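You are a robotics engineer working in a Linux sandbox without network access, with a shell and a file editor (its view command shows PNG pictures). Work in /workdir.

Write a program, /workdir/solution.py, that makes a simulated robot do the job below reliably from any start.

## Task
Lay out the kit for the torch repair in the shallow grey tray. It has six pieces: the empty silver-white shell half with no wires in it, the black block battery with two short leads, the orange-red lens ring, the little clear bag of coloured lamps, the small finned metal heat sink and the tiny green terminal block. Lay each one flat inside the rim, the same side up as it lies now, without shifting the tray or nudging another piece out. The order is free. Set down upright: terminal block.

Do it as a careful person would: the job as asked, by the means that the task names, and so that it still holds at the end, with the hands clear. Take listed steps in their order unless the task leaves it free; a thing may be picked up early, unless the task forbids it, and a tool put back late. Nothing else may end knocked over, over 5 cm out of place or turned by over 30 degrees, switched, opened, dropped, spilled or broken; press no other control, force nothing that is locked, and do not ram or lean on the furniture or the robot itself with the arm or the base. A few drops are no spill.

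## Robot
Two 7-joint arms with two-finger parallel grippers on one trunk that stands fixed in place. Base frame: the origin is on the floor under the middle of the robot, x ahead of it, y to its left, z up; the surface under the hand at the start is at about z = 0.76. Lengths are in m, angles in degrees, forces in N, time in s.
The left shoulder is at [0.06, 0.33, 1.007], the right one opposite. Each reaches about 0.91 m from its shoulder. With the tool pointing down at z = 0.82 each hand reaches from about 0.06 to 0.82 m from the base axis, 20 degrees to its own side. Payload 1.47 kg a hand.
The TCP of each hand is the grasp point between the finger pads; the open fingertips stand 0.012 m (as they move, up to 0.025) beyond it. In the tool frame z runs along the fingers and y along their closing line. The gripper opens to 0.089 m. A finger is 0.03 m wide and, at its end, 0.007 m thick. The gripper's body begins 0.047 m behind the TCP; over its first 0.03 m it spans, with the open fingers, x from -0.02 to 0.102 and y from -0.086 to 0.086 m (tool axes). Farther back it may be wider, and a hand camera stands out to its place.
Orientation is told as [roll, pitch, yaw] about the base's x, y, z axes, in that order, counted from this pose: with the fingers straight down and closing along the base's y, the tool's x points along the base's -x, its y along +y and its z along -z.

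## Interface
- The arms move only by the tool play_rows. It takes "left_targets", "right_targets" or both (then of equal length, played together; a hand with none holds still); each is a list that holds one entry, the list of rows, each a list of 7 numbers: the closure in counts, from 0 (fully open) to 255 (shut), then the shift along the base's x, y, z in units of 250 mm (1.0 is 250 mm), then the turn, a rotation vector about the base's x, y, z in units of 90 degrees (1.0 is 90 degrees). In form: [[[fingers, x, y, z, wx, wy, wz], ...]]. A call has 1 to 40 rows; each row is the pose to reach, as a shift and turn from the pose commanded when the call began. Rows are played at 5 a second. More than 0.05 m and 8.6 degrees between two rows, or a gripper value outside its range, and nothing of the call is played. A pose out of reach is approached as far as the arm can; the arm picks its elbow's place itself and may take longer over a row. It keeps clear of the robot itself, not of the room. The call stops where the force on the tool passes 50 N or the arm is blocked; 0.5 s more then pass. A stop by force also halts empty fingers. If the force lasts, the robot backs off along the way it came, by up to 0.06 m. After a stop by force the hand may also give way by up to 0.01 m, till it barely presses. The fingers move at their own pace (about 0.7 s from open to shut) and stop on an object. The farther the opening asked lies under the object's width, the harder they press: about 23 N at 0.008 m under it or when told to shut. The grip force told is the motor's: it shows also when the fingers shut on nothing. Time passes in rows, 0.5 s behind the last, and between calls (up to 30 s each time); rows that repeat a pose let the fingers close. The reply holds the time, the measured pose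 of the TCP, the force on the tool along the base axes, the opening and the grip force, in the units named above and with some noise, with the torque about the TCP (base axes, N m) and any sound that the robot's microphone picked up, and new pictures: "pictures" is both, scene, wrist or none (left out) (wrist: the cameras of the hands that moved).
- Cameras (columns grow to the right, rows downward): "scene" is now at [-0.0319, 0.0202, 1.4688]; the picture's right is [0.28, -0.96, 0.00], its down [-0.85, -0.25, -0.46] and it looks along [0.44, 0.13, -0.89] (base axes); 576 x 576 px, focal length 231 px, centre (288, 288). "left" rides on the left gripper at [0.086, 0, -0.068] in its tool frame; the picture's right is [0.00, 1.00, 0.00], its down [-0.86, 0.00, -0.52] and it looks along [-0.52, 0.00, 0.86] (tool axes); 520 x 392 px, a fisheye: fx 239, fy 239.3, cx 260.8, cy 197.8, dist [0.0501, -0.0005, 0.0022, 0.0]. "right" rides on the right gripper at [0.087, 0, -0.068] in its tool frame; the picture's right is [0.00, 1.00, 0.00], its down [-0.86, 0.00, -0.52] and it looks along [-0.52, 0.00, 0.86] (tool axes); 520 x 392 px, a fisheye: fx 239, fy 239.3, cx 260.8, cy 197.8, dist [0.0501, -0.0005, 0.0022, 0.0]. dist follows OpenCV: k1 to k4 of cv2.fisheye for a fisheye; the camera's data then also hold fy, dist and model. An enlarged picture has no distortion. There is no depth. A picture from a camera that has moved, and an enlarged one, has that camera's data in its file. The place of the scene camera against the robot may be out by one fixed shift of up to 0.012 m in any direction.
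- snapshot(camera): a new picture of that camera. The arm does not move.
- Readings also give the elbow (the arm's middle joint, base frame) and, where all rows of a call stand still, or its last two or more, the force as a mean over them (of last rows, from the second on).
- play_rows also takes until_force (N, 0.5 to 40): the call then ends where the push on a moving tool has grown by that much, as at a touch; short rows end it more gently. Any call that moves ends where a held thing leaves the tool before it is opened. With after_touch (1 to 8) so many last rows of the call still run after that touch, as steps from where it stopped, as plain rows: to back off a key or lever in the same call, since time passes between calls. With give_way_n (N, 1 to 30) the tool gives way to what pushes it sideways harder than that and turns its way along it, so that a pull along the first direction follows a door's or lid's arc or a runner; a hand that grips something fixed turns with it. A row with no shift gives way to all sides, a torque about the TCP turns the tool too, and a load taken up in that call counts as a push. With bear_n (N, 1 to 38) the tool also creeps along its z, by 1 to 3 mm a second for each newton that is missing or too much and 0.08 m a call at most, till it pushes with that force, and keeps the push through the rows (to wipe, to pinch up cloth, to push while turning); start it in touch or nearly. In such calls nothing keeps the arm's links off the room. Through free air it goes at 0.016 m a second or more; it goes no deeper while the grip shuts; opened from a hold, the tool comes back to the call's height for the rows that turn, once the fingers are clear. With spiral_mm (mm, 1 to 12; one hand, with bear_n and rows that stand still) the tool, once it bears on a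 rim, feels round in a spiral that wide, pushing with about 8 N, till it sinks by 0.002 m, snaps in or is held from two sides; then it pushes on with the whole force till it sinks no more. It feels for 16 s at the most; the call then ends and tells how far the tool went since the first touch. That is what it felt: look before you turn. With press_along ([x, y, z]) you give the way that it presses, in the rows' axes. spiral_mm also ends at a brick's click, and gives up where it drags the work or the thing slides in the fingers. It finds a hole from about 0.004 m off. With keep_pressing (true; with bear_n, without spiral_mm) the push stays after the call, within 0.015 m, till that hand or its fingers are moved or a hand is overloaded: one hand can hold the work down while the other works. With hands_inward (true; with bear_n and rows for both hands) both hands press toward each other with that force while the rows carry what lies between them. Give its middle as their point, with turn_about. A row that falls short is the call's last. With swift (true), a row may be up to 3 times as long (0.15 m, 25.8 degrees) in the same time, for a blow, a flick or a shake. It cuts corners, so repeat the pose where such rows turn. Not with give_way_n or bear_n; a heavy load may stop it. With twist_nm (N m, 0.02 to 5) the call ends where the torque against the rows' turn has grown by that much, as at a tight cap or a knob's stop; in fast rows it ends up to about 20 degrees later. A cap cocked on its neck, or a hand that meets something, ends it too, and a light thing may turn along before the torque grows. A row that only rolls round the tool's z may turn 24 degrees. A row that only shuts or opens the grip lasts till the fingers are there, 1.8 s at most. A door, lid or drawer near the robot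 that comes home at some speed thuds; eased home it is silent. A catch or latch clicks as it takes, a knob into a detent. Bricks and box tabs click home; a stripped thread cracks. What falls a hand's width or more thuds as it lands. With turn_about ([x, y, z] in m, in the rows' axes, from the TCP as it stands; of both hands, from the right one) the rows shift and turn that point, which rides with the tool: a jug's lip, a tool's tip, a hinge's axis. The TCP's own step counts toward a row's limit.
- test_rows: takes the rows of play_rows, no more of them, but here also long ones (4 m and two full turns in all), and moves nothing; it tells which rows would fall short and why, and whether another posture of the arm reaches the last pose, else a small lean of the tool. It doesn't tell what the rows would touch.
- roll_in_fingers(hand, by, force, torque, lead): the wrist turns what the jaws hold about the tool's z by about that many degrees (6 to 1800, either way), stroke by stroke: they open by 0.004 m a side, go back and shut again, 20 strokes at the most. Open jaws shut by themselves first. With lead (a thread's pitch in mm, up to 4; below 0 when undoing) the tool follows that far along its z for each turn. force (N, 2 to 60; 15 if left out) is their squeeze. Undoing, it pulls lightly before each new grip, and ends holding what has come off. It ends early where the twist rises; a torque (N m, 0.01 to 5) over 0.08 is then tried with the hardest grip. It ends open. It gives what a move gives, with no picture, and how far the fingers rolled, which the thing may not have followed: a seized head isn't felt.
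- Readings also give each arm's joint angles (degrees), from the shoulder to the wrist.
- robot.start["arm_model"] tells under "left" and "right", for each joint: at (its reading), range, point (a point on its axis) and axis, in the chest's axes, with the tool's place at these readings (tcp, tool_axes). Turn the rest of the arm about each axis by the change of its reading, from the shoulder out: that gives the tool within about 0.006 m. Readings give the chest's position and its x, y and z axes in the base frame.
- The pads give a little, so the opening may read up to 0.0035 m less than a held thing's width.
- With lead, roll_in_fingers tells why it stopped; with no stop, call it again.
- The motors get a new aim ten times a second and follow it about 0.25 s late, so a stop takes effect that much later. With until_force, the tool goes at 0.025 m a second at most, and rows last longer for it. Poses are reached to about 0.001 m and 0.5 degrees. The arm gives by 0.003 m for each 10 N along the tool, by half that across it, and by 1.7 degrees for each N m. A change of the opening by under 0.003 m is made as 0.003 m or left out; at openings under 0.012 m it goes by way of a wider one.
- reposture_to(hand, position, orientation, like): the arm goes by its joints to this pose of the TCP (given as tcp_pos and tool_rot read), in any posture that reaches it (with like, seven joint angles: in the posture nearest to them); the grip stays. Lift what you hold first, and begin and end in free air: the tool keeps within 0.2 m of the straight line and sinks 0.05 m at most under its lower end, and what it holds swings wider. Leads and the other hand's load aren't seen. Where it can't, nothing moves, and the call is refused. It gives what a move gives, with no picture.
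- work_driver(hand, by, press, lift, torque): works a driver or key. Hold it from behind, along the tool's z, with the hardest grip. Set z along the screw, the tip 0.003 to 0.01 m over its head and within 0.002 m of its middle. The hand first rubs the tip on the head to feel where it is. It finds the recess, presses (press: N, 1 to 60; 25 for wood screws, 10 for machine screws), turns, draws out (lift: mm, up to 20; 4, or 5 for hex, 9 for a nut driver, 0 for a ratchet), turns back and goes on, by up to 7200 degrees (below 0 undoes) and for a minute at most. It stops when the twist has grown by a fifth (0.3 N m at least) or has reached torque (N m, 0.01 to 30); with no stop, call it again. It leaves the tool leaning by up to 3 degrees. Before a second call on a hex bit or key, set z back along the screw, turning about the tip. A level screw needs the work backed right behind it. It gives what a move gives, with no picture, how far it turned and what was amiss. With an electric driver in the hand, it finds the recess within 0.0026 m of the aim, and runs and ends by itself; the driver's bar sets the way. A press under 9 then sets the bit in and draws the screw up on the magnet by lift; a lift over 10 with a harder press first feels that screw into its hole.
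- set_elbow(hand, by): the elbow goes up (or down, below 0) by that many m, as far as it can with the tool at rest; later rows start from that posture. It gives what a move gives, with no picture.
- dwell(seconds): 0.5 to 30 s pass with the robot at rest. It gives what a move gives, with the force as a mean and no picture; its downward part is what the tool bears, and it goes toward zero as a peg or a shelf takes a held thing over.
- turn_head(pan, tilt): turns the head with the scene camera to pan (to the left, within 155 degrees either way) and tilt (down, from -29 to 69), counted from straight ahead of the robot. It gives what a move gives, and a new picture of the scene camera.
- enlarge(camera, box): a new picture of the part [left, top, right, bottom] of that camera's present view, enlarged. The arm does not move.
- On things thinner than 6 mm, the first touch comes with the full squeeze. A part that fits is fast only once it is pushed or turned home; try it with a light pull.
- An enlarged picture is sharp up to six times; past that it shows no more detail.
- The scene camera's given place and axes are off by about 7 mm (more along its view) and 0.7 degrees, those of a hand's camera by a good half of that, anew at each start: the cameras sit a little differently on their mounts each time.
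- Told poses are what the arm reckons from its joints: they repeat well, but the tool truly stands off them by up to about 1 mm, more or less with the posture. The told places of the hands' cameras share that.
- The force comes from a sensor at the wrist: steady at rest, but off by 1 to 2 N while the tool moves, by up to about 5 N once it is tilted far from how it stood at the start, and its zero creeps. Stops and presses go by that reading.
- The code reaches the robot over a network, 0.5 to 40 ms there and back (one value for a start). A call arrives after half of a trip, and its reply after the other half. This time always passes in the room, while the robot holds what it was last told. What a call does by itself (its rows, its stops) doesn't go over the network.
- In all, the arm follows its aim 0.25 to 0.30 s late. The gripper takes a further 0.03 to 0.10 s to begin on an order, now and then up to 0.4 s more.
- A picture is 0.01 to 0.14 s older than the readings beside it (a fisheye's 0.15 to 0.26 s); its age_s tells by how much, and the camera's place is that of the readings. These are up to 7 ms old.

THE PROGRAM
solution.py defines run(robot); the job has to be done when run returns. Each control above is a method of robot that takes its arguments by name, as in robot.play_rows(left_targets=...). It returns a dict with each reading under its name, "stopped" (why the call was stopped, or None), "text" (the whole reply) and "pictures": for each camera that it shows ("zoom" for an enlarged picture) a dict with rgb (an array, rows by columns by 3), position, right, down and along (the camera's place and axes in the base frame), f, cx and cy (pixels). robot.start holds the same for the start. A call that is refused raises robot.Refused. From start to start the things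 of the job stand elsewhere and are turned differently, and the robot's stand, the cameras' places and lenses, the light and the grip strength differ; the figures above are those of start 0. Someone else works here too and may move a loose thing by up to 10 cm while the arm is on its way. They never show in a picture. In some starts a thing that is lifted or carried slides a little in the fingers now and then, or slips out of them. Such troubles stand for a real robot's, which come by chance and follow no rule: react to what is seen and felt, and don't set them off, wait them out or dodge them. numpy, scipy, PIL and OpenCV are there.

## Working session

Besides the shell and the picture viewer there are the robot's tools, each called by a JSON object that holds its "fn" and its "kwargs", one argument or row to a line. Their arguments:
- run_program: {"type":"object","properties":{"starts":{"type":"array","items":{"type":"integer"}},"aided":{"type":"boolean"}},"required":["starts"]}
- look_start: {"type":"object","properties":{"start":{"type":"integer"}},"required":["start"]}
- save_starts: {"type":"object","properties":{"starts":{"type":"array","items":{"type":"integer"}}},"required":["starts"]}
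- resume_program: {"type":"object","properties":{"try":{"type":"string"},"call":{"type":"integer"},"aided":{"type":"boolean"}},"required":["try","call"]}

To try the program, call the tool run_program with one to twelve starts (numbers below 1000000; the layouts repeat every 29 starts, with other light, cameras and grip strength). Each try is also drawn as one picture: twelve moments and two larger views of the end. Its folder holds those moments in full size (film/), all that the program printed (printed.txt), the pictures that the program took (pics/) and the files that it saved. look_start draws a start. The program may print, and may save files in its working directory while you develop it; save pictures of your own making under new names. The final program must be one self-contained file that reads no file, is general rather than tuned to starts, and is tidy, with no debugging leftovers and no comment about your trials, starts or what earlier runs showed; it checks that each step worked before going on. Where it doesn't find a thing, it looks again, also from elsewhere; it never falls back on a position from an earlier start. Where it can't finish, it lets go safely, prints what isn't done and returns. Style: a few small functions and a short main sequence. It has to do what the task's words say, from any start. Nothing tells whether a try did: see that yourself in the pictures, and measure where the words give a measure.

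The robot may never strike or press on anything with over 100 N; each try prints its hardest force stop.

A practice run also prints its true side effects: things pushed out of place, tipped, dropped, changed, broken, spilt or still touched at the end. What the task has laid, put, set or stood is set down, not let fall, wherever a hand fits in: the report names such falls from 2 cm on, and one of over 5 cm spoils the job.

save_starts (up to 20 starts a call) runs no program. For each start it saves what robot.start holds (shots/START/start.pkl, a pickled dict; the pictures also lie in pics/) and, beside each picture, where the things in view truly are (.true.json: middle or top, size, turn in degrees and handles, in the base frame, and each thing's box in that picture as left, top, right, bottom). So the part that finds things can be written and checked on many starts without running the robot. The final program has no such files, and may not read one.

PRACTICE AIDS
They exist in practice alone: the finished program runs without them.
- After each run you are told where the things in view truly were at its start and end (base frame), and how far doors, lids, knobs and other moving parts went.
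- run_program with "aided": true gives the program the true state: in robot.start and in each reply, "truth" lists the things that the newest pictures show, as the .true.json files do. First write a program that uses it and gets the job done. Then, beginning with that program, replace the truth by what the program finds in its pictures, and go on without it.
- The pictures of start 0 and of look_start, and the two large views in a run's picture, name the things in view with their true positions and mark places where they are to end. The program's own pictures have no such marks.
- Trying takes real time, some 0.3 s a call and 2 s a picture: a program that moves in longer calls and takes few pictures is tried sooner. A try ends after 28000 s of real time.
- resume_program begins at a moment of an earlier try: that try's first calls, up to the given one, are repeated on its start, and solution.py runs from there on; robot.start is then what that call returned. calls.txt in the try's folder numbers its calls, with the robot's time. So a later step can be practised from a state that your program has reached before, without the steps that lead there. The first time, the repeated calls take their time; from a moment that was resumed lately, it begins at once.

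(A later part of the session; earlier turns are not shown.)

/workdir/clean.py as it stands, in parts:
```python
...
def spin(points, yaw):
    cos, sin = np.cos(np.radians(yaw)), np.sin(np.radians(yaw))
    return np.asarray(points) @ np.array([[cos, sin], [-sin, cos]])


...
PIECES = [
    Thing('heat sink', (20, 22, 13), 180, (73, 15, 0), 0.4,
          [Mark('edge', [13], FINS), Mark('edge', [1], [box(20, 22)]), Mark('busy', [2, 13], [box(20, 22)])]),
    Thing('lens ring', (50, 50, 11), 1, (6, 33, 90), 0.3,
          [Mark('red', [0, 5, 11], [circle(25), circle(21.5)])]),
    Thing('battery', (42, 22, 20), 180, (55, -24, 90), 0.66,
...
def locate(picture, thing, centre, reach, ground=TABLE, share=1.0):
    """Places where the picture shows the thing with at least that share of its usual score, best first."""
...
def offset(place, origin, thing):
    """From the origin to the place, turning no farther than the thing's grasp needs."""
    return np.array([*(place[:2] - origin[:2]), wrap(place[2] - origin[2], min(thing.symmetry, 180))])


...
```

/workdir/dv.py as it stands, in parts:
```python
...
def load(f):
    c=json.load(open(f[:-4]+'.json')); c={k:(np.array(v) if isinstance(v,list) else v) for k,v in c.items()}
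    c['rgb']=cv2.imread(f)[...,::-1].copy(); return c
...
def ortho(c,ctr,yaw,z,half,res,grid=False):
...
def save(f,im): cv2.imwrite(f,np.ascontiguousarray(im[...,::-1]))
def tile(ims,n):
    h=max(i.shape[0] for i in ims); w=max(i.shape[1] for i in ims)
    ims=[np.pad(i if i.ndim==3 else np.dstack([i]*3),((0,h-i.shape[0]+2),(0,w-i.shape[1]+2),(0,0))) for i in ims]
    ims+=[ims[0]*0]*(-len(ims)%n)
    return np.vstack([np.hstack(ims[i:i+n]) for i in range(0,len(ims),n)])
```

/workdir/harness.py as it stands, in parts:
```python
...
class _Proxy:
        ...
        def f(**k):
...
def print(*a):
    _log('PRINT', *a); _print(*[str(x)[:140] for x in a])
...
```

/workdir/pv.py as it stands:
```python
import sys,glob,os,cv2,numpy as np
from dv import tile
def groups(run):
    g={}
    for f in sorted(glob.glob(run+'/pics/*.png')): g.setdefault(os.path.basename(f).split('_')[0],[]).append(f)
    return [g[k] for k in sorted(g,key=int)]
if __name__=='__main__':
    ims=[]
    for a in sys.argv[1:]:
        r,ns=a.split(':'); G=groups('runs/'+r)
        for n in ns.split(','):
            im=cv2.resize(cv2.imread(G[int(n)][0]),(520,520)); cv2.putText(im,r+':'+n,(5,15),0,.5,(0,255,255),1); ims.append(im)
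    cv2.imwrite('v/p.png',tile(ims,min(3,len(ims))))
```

View /workdir/v/p.png

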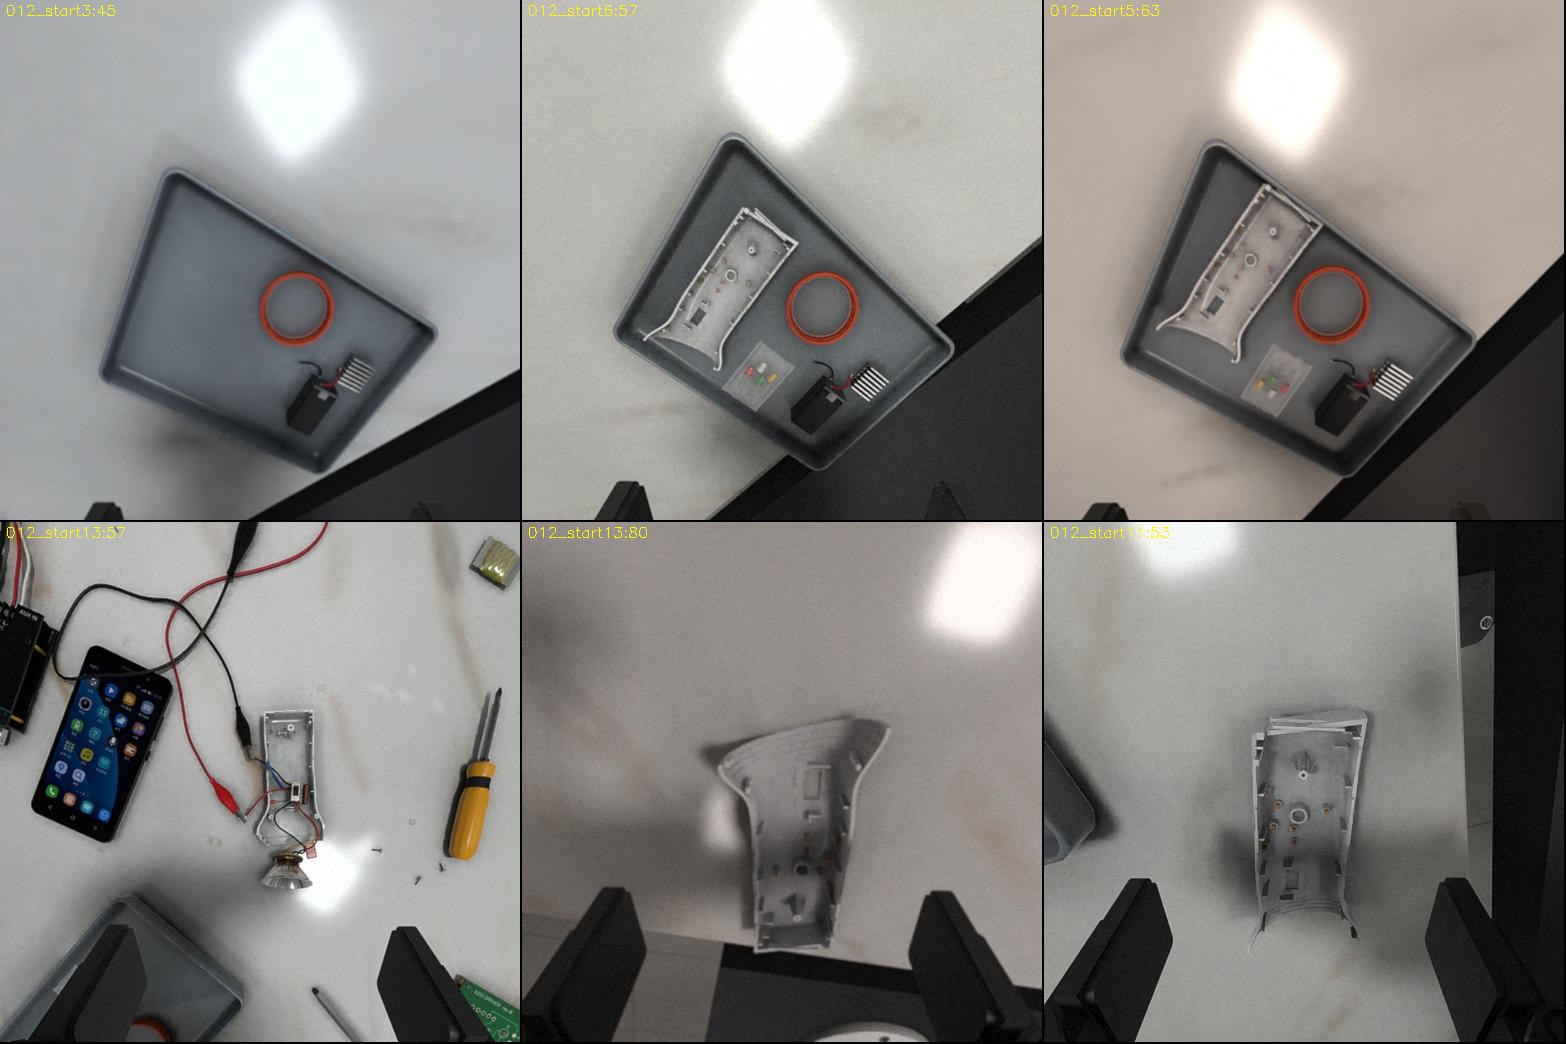

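```bash
cd /workdir && cat > rd.py <<'EOF'
import glob,pickle,cv2,numpy as np
from pv import groups
def recs(pats=('011','012')):
    out=[]
    for p in pats:
        for r in sorted(glob.glob(f'runs/{p}_*')):
            G=groups(r)
            for e in pickle.load(open(r+'/rec.pkl','rb')):
                e['run']=r[5:]; e['file']=G[e['pic']][0]; e['scene']=np.ndim(e['reach'])>0; e['G']=G; out.append(e)
    return out
def pic(e):
    if e['scene']:
        import json
        fs=[]; k=e['pic']
        while e['G'][k][0].endswith('zoom.png'): fs.insert(0,e['G'][k][0]); k-=1
        js=[json.load(open(f[:-4]+'.json')) for f in fs]; n=sum(abs(j['cy']-js[0]['cy'])<1 for j in js)
        ims=[cv2.imread(f)[...,::-1] for f in fs]
        return dict(e['cam'],rgb=np.vstack([np.hstack(ims[i:i+n]) for i in range(0,len(ims),n)]))
    return dict(e['cam'],rgb=cv2.imread(e['file'])[...,::-1].copy())
def scored(C,picture, thing, centre, reach, ground=.76):
    t=thing._replace(least_score=0); S=[]; m=C.matches
    def w(*a):
        r=m(*a)
        if a[-1]==1: S.extend(r)
        return r
    C.matches=w
    try: C.locate(picture,t,centre,reach,ground)
    finally: C.matches=m
    return sorted(S,key=lambda s:-s[0])
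def err(C,p,t,thing):
    d=C.offset(p,t,thing); return np.array([*C.spin(d[:2],-t[2])*1000,d[2]])
EOF
cat > e1.py <<'EOF'
from rd import *; import clean as C
R=recs(); st=[e for e in R if e['run']=='012_start9' and e['name']=='bag of lamps' and not e['scene'] and e['reach']>.1][2:17]
for e in st:
    P=pic(e); o=[]
    for t in [C.TRAY]+C.PIECES:
        tr=e['truth'][t.name]['centre']
        S=[(s,p) for s,p in scored(C,P,t,e['centre'],.115) if np.hypot(*(p[:2]-tr[:2]))>.03 and s>.75*t.least_score]
        if S: o.append((t.name,round(S[0][0],2),t.least_score,S[0][1].round(2).tolist()))
    print(e['pic'],np.round(e['centre'],2),o)
EOF
python3 e1.py
```

```text
64 [0.31 0.44] [('battery', 0.56, 0.66, [0.2, 0.44, 94.26])]
66 [0.31 0.22] [('shell half', 0.47, 0.56, [0.24, 0.1, 271.36])]
68 [0.31 0.  ] []
70 [ 0.31 -0.22] []
72 [ 0.31 -0.44] []
74 [0.52 0.44] []
76 [0.52 0.22] [('heat sink', 0.33, 0.4, [0.56, 0.26, 15.42]), ('shell half', 0.47, 0.56, [0.58, 0.28, 190.99]), ('terminal block', 0.38, 0.42, [0.55, 0.25, 180.0])]
78 [0.52 0.  ] [('heat sink', 0.33, 0.4, [0.61, 0.03, 42.4]), ('shell half', 0.44, 0.56, [0.4, -0.01, 32.63])]
80 [ 0.52 -0.22] []
82 [ 0.52 -0.44] [('shell half', 0.46, 0.56, [0.62, -0.41, 80.37])]
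84 [0.73 0.44] []
86 [0.73 0.22] [('heat sink', 0.3, 0.4, [0.62, 0.27, 11.56]), ('battery', 0.54, 0.66, [0.66, 0.26, 103.93]), ('shell half', 0.55, 0.56, [0.68, 0.1, 220.43])]
88 [0.73 0.  ] [('heat sink', 0.31, 0.4, [0.79, -0.03, 38.54]), ('shell half', 0.54, 0.56, [0.68, 0.09, 219.63])]
90 [ 0.73 -0.22] [('heat sink', 0.31, 0.4, [0.79, -0.22, 0.0]), ('battery', 0.64, 0.66, [0.84, -0.18, 180.06]), ('shell half', 0.46, 0.56, [0.83, -0.24, 186.21])]
92 [ 0.73 -0.44] []
```

```bash
cd /workdir && cat > st.py <<'EOF'
from rd import *; import clean as C, collections, sys
R=recs(sys.argv[1:]); TH={t.name:t for t in [C.TRAY]+C.PIECES}; D=collections.defaultdict(list); F=collections.defaultdict(list)
for e in R:
    if e['true'] is None: continue
    k=(e['name'],'scene' if e['scene'] else str(e['reach'])+('t' if e['ground']>.761 else ''))
    tol=.04 if e['scene'] else .014
    good=[(s,p) for s,p in e['found'] if np.hypot(*(p-e['true'])[:2])<tol]
    if good: D[k].append((good[0][0],*err(C,good[0][1],e['true'],TH[e['name']]),e['run']+':'+str(e['pic'])))
    F[k]+=[(s,e['run']+':'+str(e['pic'])) for s,p in e['found'] if np.hypot(*(p-e['true'])[:2])>tol+.02]
for k in sorted(D):
    a=np.array([d[:4] for d in D[k]]); f=max(F[k],default=(0,''))
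    print('%-15s %-6s n%3d'%(*k,len(a)),'true',np.percentile(a[:,0],[0,10,50]).round(2),D[k][a[:,0].argmin()][4],'false %.2f %s'%f,'maxerr',np.abs(a[:,1:]).max(0).round(1),'sd',a[:,1:].std(0).round(1))
EOF
python3 st.py 011 012
```

```text
bag of lamps    0.008  n 16 true [0.31 0.35 0.41] 012_start5:53 false 0.00  maxerr [2.2 3.2 3.2] sd [1.2 1.1 1.3]
bag of lamps    0.01t  n 45 true [0.46 0.57 0.7 ] 012_start3:77 false 0.00  maxerr [5.  3.1 3.1] sd [1.8 1.2 1.5]
bag of lamps    0.02   n 16 true [0.43 0.45 0.58] 012_start5:51 false 0.00  maxerr [2.2 2.7 3.6] sd [1.2 1.  1.7]
bag of lamps    0.115  n 21 true [0.19 0.2  0.68] 012_start9:113 false 0.16 012_start9:76 maxerr [ 7.9  4.6 45.4] sd [ 2.7  1.9 14.5]
bag of lamps    scene  n 18 true [0.22 0.22 0.7 ] 012_start9:62 false 0.17 012_start9:103 maxerr [13.6 15.2  6.6] sd [7.1 7.3 3.3]
battery         0.008  n 16 true [0.86 0.87 0.95] 012_start8:37 false 0.00  maxerr [2.9 2.5 3.3] sd [1.3 0.9 1.4]
battery         0.008t n  8 true [0.72 0.75 0.76] 012_start3:59 false 0.00  maxerr [2.8 1.  2. ] sd [1.3 0.2 1. ]
battery         0.01t  n 60 true [0.13 0.24 0.85] 012_start3:61 false 0.00  maxerr [4.2 3.2 6.3] sd [1.7 1.4 2.6]
battery         0.02   n 16 true [0.81 0.86 0.95] 012_start24:41 false 0.02 012_start9:39 maxerr [3.1 2.5 4.1] sd [1.3 1.  1.3]
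battery         0.02t  n  8 true [0.7  0.7  0.75] 012_start6:61 false 0.02 012_start6:61 maxerr [3.3 1.3 3.7] sd [1.5 0.5 1.8]
battery         0.115  n 26 true [0.29 0.77 0.8 ] 012_start4:37 false 0.33 011_start2:35 maxerr [10.1  3.7 84.1] sd [ 2.6  1.6 16.3]
battery         scene  n 15 true [0.78 0.84 0.9 ] 012_start1:11 false 0.56 012_start5:11 maxerr [14.5 15.4  3.1] sd [6.8 9.8 1.2]
heat sink       0.008  n 14 true [0.45 0.48 0.5 ] 012_start10:23 false 0.00  maxerr [2.3 1.5 3.9] sd [1.2 0.8 2. ]
heat sink       0.01t  n 92 true [0.32 0.37 0.46] 011_start0:59 false 0.00  maxerr [ 4.8  4.2 12.6] sd [2.  2.2 3.7]
heat sink       0.02   n 14 true [0.48 0.49 0.54] 011_start0:23 false 0.12 012_start24:21 maxerr [3.  1.4 3.3] sd [1.1 0.7 2.1]
heat sink       0.115  n 16 true [0.52 0.54 0.59] 011_start0:21 false 0.31 012_start3:17 maxerr [4.2 3.5 3.2] sd [1.6 1.8 1.8]
heat sink       scene  n 14 true [0.51 0.52 0.55] 012_start8:9 false 0.42 012_start9:11 maxerr [17.3 12.9  3.7] sd [8.5 7.8 2.2]
lens ring       0.008  n 14 true [0.53 0.53 0.57] 012_start24:35 false 0.00  maxerr [2.2 2.  0.2] sd [1.1 1.  0.2]
lens ring       0.01t  n 78 true [0.69 0.74 0.83] 012_start24:69 false 0.00  maxerr [3.3 3.7 0.4] sd [1.3 1.5 0.3]
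lens ring       0.02   n 14 true [0.55 0.56 0.6 ] 012_start5:29 false 0.00  maxerr [1.8 2.8 0.2] sd [1.1 1.1 0.2]
lens ring       0.115  n 15 true [0.73 0.76 0.8 ] 011_start0:29 false 0.11 012_start9:27 maxerr [3.2 3.  0.2] sd [1.6 1.7 0.2]
lens ring       scene  n 14 true [0.45 0.49 0.54] 012_start13:11 false 0.13 011_start2:11 maxerr [17.4 29.2  0.2] sd [ 6.8 14.7  0.2]
shell half      0.008  n 15 true [0.52 0.53 0.59] 012_start10:55 false 0.00  maxerr [9.5 6.7 5.5] sd [3.  2.5 2.6]
shell half      0.01t  n 33 true [0.61 0.71 0.77] 012_start8:55 false 0.00  maxerr [6.9 3.3 1.8] sd [2.7 1.5 0.8]
shell half      0.02   n 15 true [0.56 0.56 0.68] 012_start10:53 false 0.40 012_start13:59 maxerr [8.  2.1 4.2] sd [2.8 1.  2.1]
shell half      0.115  n 15 true [0.62 0.64 0.67] 012_start13:78 false 0.60 012_start13:57 maxerr [3.6 9.4 3.4] sd [1.7 4.1 1.1]
shell half      scene  n 15 true [0.46 0.54 0.7 ] 012_start13:11 false 0.56 012_start6:11 maxerr [31.2 24.   5.6] sd [16.8 14.2  1.8]
terminal block  0.008  n 15 true [0.6  0.78 0.82] 012_start1:63 false 0.00  maxerr [2.4 1.8 8. ] sd [1.2 0.8 3.5]
terminal block  0.01t  n 14 true [0.55 0.7  0.8 ] 012_start7:65 false 0.00  maxerr [4.8 2.9 5. ] sd [1.8 1.3 2.6]
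terminal block  0.02   n 15 true [0.8  0.81 0.83] 012_start13:96 false 0.00  maxerr [2.6 1.5 5. ] sd [1.2 0.8 2.9]
terminal block  0.115  n 15 true [0.73 0.74 0.77] 012_start4:78 false 0.00  maxerr [ 4.2  3.5 10. ] sd [1.6 1.7 4.5]
terminal block  scene  n 14 true [0.47 0.58 0.7 ] 012_start3:9 false 0.34 012_start9:11 maxerr [14.8 14.8  8. ] sd [7.2 9.  3.8]
tray            0.02   n120 true [0.76 0.79 0.83] 012_start24:29 false 0.00  maxerr [4.9 4.6 1.4] sd [1.9 2.  0.5]
tray            0.115  n 14 true [0.8  0.82 0.84] 012_start1:13 false 0.33 012_start24:13 maxerr [4.3 3.4 0.9] sd [2.  1.7 0.6]
tray            scene  n 10 true [0.66 0.67 0.77] 012_start24:11 false 0.48 012_start11:11 maxerr [20.5 14.4  1. ] sd [8.  7.9 0.5]
```

```bash
cd /workdir && cat > e2.py <<'EOF'
from rd import *; import clean as C; from dv import ortho,tile,save
R=recs(); S=C.PIECES[4]
pos=[e for e in R if e['name']==S.name and not e['scene'] and e['reach']==.115 and np.hypot(*(e['true'][:2]-e['centre'][:2]))<.1]
neg=[e for e in R if e['name']=='lens ring' and not e['scene'] and e['reach']==.115]
ims=[ortho(pic(e),e['true'],e['true'][2],.778,.07,.0005)[60:220] for e in pos[:10]]
for e in neg[:10]:
    P=pic(e); c=e['true'][:2]+[-.055,.051]; s,p=scored(C,P,S,c,.03)[0]; print(e['run'],round(s,2),(p-[*c,0]).round(3))
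    ims.append(ortho(P,c,219,.778,.07,.0005)[60:220])
save('v/p.png',tile(ims,5))
EOF
python3 e2.py
```

```text
011_start0 0.57 [ 2.00000e-03 -1.00000e-03  2.18838e+02]
011_start2 0.52 [ 5.00000e-03 -5.00000e-03  2.17246e+02]
012_start1 0.54 [1.00000e-03 0.00000e+00 2.19634e+02]
012_start10 0.53 [3.00000e-03 1.00000e-03 2.19634e+02]
012_start11 0.53 [ 5.00000e-03 -1.00000e-03  2.19634e+02]
012_start13 0.54 [1.00000e-03 0.00000e+00 2.18042e+02]
012_start24 0.53 [ 2.00000e-03 -3.00000e-03  2.19634e+02]
012_start3 0.53 [ 1.00000e-03 -1.00000e-03  2.19634e+02]
012_start4 0.51 [ 4.00000e-03 -2.00000e-03  2.16451e+02]
012_start5 0.53 [ 4.00000e-03 -1.00000e-03  2.19634e+02]
```

View /workdir/v/p.png

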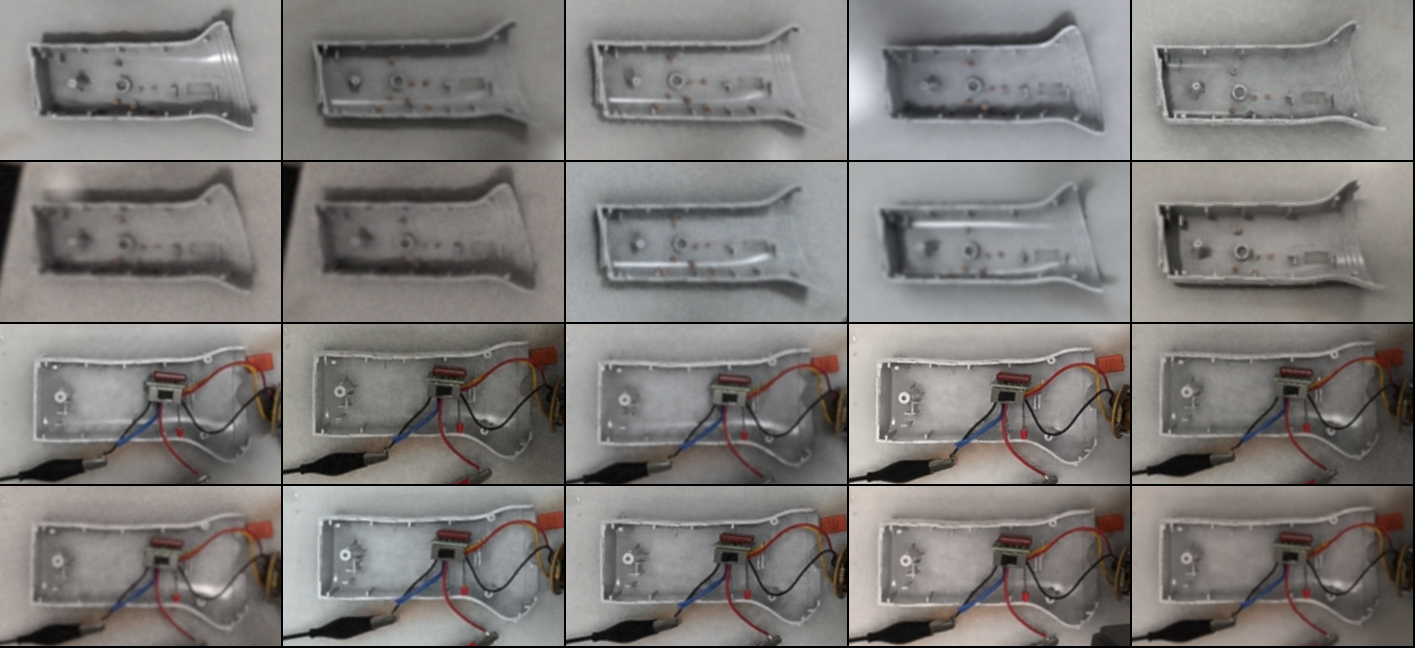

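```bash
cd /workdir && cat vision.py
```

```text
"""Lays the six pieces of the torch repair kit in the grey tray.

Places are (x, y, yaw) and tool poses (x, y, z, yaw, pitch, roll), in metres and degrees.
Each thing is drawn in millimetres about its grasp point; the jaws close along its y.
"""
from collections import namedtuple
from contextlib import suppress
from itertools import product

import cv2
import numpy as np
from scipy.spatial.transform import Rotation

TABLE = 0.76
TRAY_FLOOR = TABLE + 0.004
HIGH = 0.95  # the hands travel freely above this height
OPEN = 0.0888
BENCH_MIDDLE, BENCH_REACH = np.array([0.52, 0.05]), np.array([0.32, 0.55])
SEARCH_SPOTS = list(product((0.31, 0.52, 0.73), (0.44, 0.22, 0, -0.22, -0.44)))
TRIES = 5


def box(length, width, x=0, y=0):
    return np.array([(-1, -1), (1, -1), (1, 1), (-1, 1), (-1, -1)]) * [length / 2, width / 2] + [x, y]


def circle(radius):
    angles = np.linspace(0, 2 * np.pi, 37)
    return radius * np.stack([np.cos(angles), np.sin(angles)], -1)


def spin(points, yaw):
    cos, sin = np.cos(np.radians(yaw)), np.sin(np.radians(yaw))
    return np.asarray(points) @ np.array([[cos, sin], [-sin, cos]])


def wrap(angle, period=360):
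    return (angle + period / 2) % period - period / 2


# A mark is a cue that shows within or along some outlines, at each of the given heights.
Mark = namedtuple('Mark', 'cue heights outlines')
Thing = namedtuple('Thing', 'name size symmetry slot least_score marks')

SHELL_RIM = np.array([(45, 27), (40, 26), (34, 23), (28, 20), (21, 18.7), (-55, 18.3), (-51, -18.3), (36, -18.3),
                      (46, -21), (57, -25)])
FINS = [np.array([(-10, y), (10, y)]) for y in np.linspace(-10.5, 10.5, 13)]

TRAY = Thing('tray', (200, 150, 25), 180, None, 0.57, [Mark('edge', [24], [box(197, 147)])])
PIECES = [
    Thing('heat sink', (20, 22, 13), 180, (73, 15, 0), 0.4,
          [Mark('edge', [13], FINS), Mark('edge', [1], [box(20, 22)]), Mark('busy', [2, 13], [box(20, 22)])]),
    Thing('lens ring', (50, 50, 11), 1, (6, 33, 90), 0.3,
          [Mark('red', [0, 5, 11], [circle(25), circle(21.5)])]),
    Thing('battery', (42, 22, 20), 180, (55, -24, 90), 0.66,
          [Mark('dark', [0, 20], [box(41.5, 21.5)])]),
    Thing('bag of lamps', (52, 34, 12), 360, (3, -36, 90), 0.3,
          [Mark('red', [6], [box(9, 5, 0.8, 8.3)]), Mark('green', [6], [box(9, 5, -0.6, -3)]),
           Mark('amber', [6], [box(9, 5, 8.1, -9)])]),
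    Thing('shell half', (115, 39, 23), 360, (-55, -4, 90), 0.56,
          [Mark('edge', [18], [SHELL_RIM]), Mark('grey', [18], [box(90, 30, -10)])]),
    Thing('terminal block', (20, 10, 13), 180, (61, 48, 90), 0.42,
          [Mark('green', [0, 13], [box(20, 10)])]),
]


# ---------------------------------------------------------------- seeing

def axes(camera):
    return np.array([camera['right'], camera['down'], camera['along']])


def project(camera, points):
    x, y, z = np.moveaxis((np.asarray(points) - camera['position']) @ axes(camera).T, -1, 0)
    if camera.get('model') == 'fisheye':
        off_axis = np.hypot(x, y) + 1e-9
        angle = np.arctan2(off_axis, z)
        scale = angle * np.polyval([*camera['dist'][::-1], 1], angle ** 2) / off_axis
    else:
        scale = 1 / np.maximum(z, 1e-3)
    return camera['cx'] + camera['f'] * scale * x, camera['cy'] + camera.get('fy', camera['f']) * scale * y


def sample(image, u, v):
    return cv2.remap(image, np.float32(u - 0.5), np.float32(v - 0.5), cv2.INTER_LINEAR,
                     borderMode=cv2.BORDER_REPLICATE)


def blur(image, sigma):
    return cv2.GaussianBlur(image, (0, 0), sigma)


def plan_view(picture, xs, ys, z):
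    """The picture laid onto the level z, scaled so that the ground is white, and where it has data."""
    u, v = project(picture, np.stack(np.broadcast_arrays(xs, ys[:, None], z), -1))
    rows, columns = picture['rgb'].shape[:2]
    seen = (u > 2) & (v > 2) & (u < columns - 2) & (v < rows - 2)
    pixels_per_cell = np.median(np.hypot(np.diff(u), np.diff(v)))
    view = sample(blur(picture['rgb'], np.clip(0.3 * pixels_per_cell, 0.1, 3)), u, v).astype('f4') + 1
    colours = view[seen][::7] if seen.sum() > 100 else np.ones((10, 3))
    ground = np.argsort(colours.sum(1))[len(colours) * 55 // 100:len(colours) * 9 // 10]
    return view / colours[ground].mean(0), seen


def cue_map(cue, view, seen, grain):
    """How strongly each cell shows the cue, up to 1. Edges are vectors at twice their normal's angle."""
    shade = np.log(view.mean(-1) + 0.15)
    if cue == 'edge':
        dy, dx = np.gradient(blur(shade, 0.4 / grain), grain)
        weight = seen / (dx * dx + dy * dy + 0.025 ** 2)
        return blur(np.dstack([(dx * dx - dy * dy) * weight, 2 * dx * dy * weight]), 0.7 / grain)
    detail = (blur(shade, 0.4 / grain) - blur(shade, 1.2 / grain)) ** 2
    if cue == 'busy':
        return seen * (1 - 1 / (1 + blur(detail, 1 / grain) / 0.03 ** 2))
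    if cue == 'grey':
        view = blur(view, 1 / grain)
        plain = np.clip(2.5 - 10 * np.ptp(view, axis=-1) / view.max(-1), 0, 1) * np.clip(view.max(-1) / 0.15 - 2, 0, 1)
        return seen * (2 * plain - 1) * (1 - 1 / (1 + blur(detail, 3 / grain) / 0.02 ** 2))
    if cue == 'dark':
        return seen * np.clip((0.5 - view.max(-1)) / 0.15, 0, 1)
    r, g, b = np.moveaxis(view / (view.max(-1, keepdims=True) + 0.1), -1, 0)
    if cue == 'green':
        across_screws = np.ones((int(4 / grain) | 1,) * 2)
        return seen * cv2.morphologyEx(np.clip((g - np.maximum(r, b)) / 0.2, 0, 1), cv2.MORPH_CLOSE, across_screws)
    return seen * np.clip((r - np.maximum(g, b)) / 0.3 if cue == 'red' else (np.minimum(r, g) - b) / 0.25, 0, 1)


def stencil(mark, yaw, grain, half):
    """Weights that score a cue map: along the outlines for edges, else inside against the surround."""
    lines = [np.round((spin(outline, yaw) / grain + half) * 16).astype('i4') for outline in mark.outlines]
    if mark.cue == 'edge':
        field = np.zeros((2 * half + 1, 2 * half + 1, 2), 'f4')
        for line in lines:
            for a, b in zip(line, line[1:]):
                twice = 2 * np.arctan2(*(b - a)[::-1])
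                cv2.line(field, a.tolist(), b.tolist(), (-np.cos(twice), -np.sin(twice)), shift=4)
        return field / np.linalg.norm(field, axis=-1).sum()
    inside = cv2.fillPoly(np.zeros((2 * half + 1,) * 2, 'u1'), lines, 1, shift=4)
    away = cv2.distanceTransform(1 - inside, cv2.DIST_L2, 3) * grain
    surround = (away > 1.25) & (away < 5)
    penalty = {'grey': 0, 'busy': 1}.get(mark.cue, 1.75)
    return np.float32(inside / inside.sum() - penalty * surround / surround.sum())


def radius(thing):
    return np.hypot(*thing.size[:2]) / 2


def matches(picture, thing, centre, reach, ground, grain, yaws, count):
    """The best few (score, place) of the thing within reach of the centre, on a grid of grain mm."""
    half = int((radius(thing) + 5) / grain) + 1
    cells = np.round(np.ones(2) * reach * 1000 / grain) + half
    xs, ys = (middle + np.arange(-n, n + 1) * grain / 1000 for middle, n in zip(centre, cells))
    layers = [np.float32(np.min([cue_map(mark.cue, *plan_view(picture, xs, ys, ground + height / 1000), grain)
                                 for height in mark.heights], 0)) for mark in thing.marks]
    best, best_yaw = -1, 0
    for yaw in yaws:
        fits = [cv2.matchTemplate(layer, stencil(mark, yaw, grain, half), cv2.TM_CCORR)
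                for layer, mark in zip(layers, thing.marks)]
        score = np.prod(np.maximum(fits, 0.02), 0) ** (1 / len(fits))
        best, best_yaw = np.maximum(score, best), np.where(score > best, yaw, best_yaw)
    found = []
    for _ in range(count):
        row, column = np.unravel_index(best.argmax(), best.shape)
        found.append((float(best[row, column]), np.array([xs[column + half], ys[row + half], best_yaw[row, column]])))
        cv2.circle(best, (int(column), int(row)), int(radius(thing) / grain), -1, -1)
    return [match for match in found if match[0] > 0]


def locate(picture, thing, centre, reach, ground=TABLE, share=1.0):
    """Places where the picture shows the thing with at least that share of its usual score, best first."""
    grain = max(0.8, radius(thing) / 45)
    step = min(np.degrees(2.5 * grain / radius(thing)), 10)
    rough = matches(picture, thing, centre, reach, ground, grain, np.arange(0, thing.symmetry, step), 3)
    fine = [matches(picture, thing, place, 0.005, ground, 0.6, place[2] + np.linspace(-step, step, 9), 1)[0]
            for _, place in rough]
    return [place for score, place in sorted(fine, key=lambda match: -match[0]) if score >= share * thing.least_score]
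```

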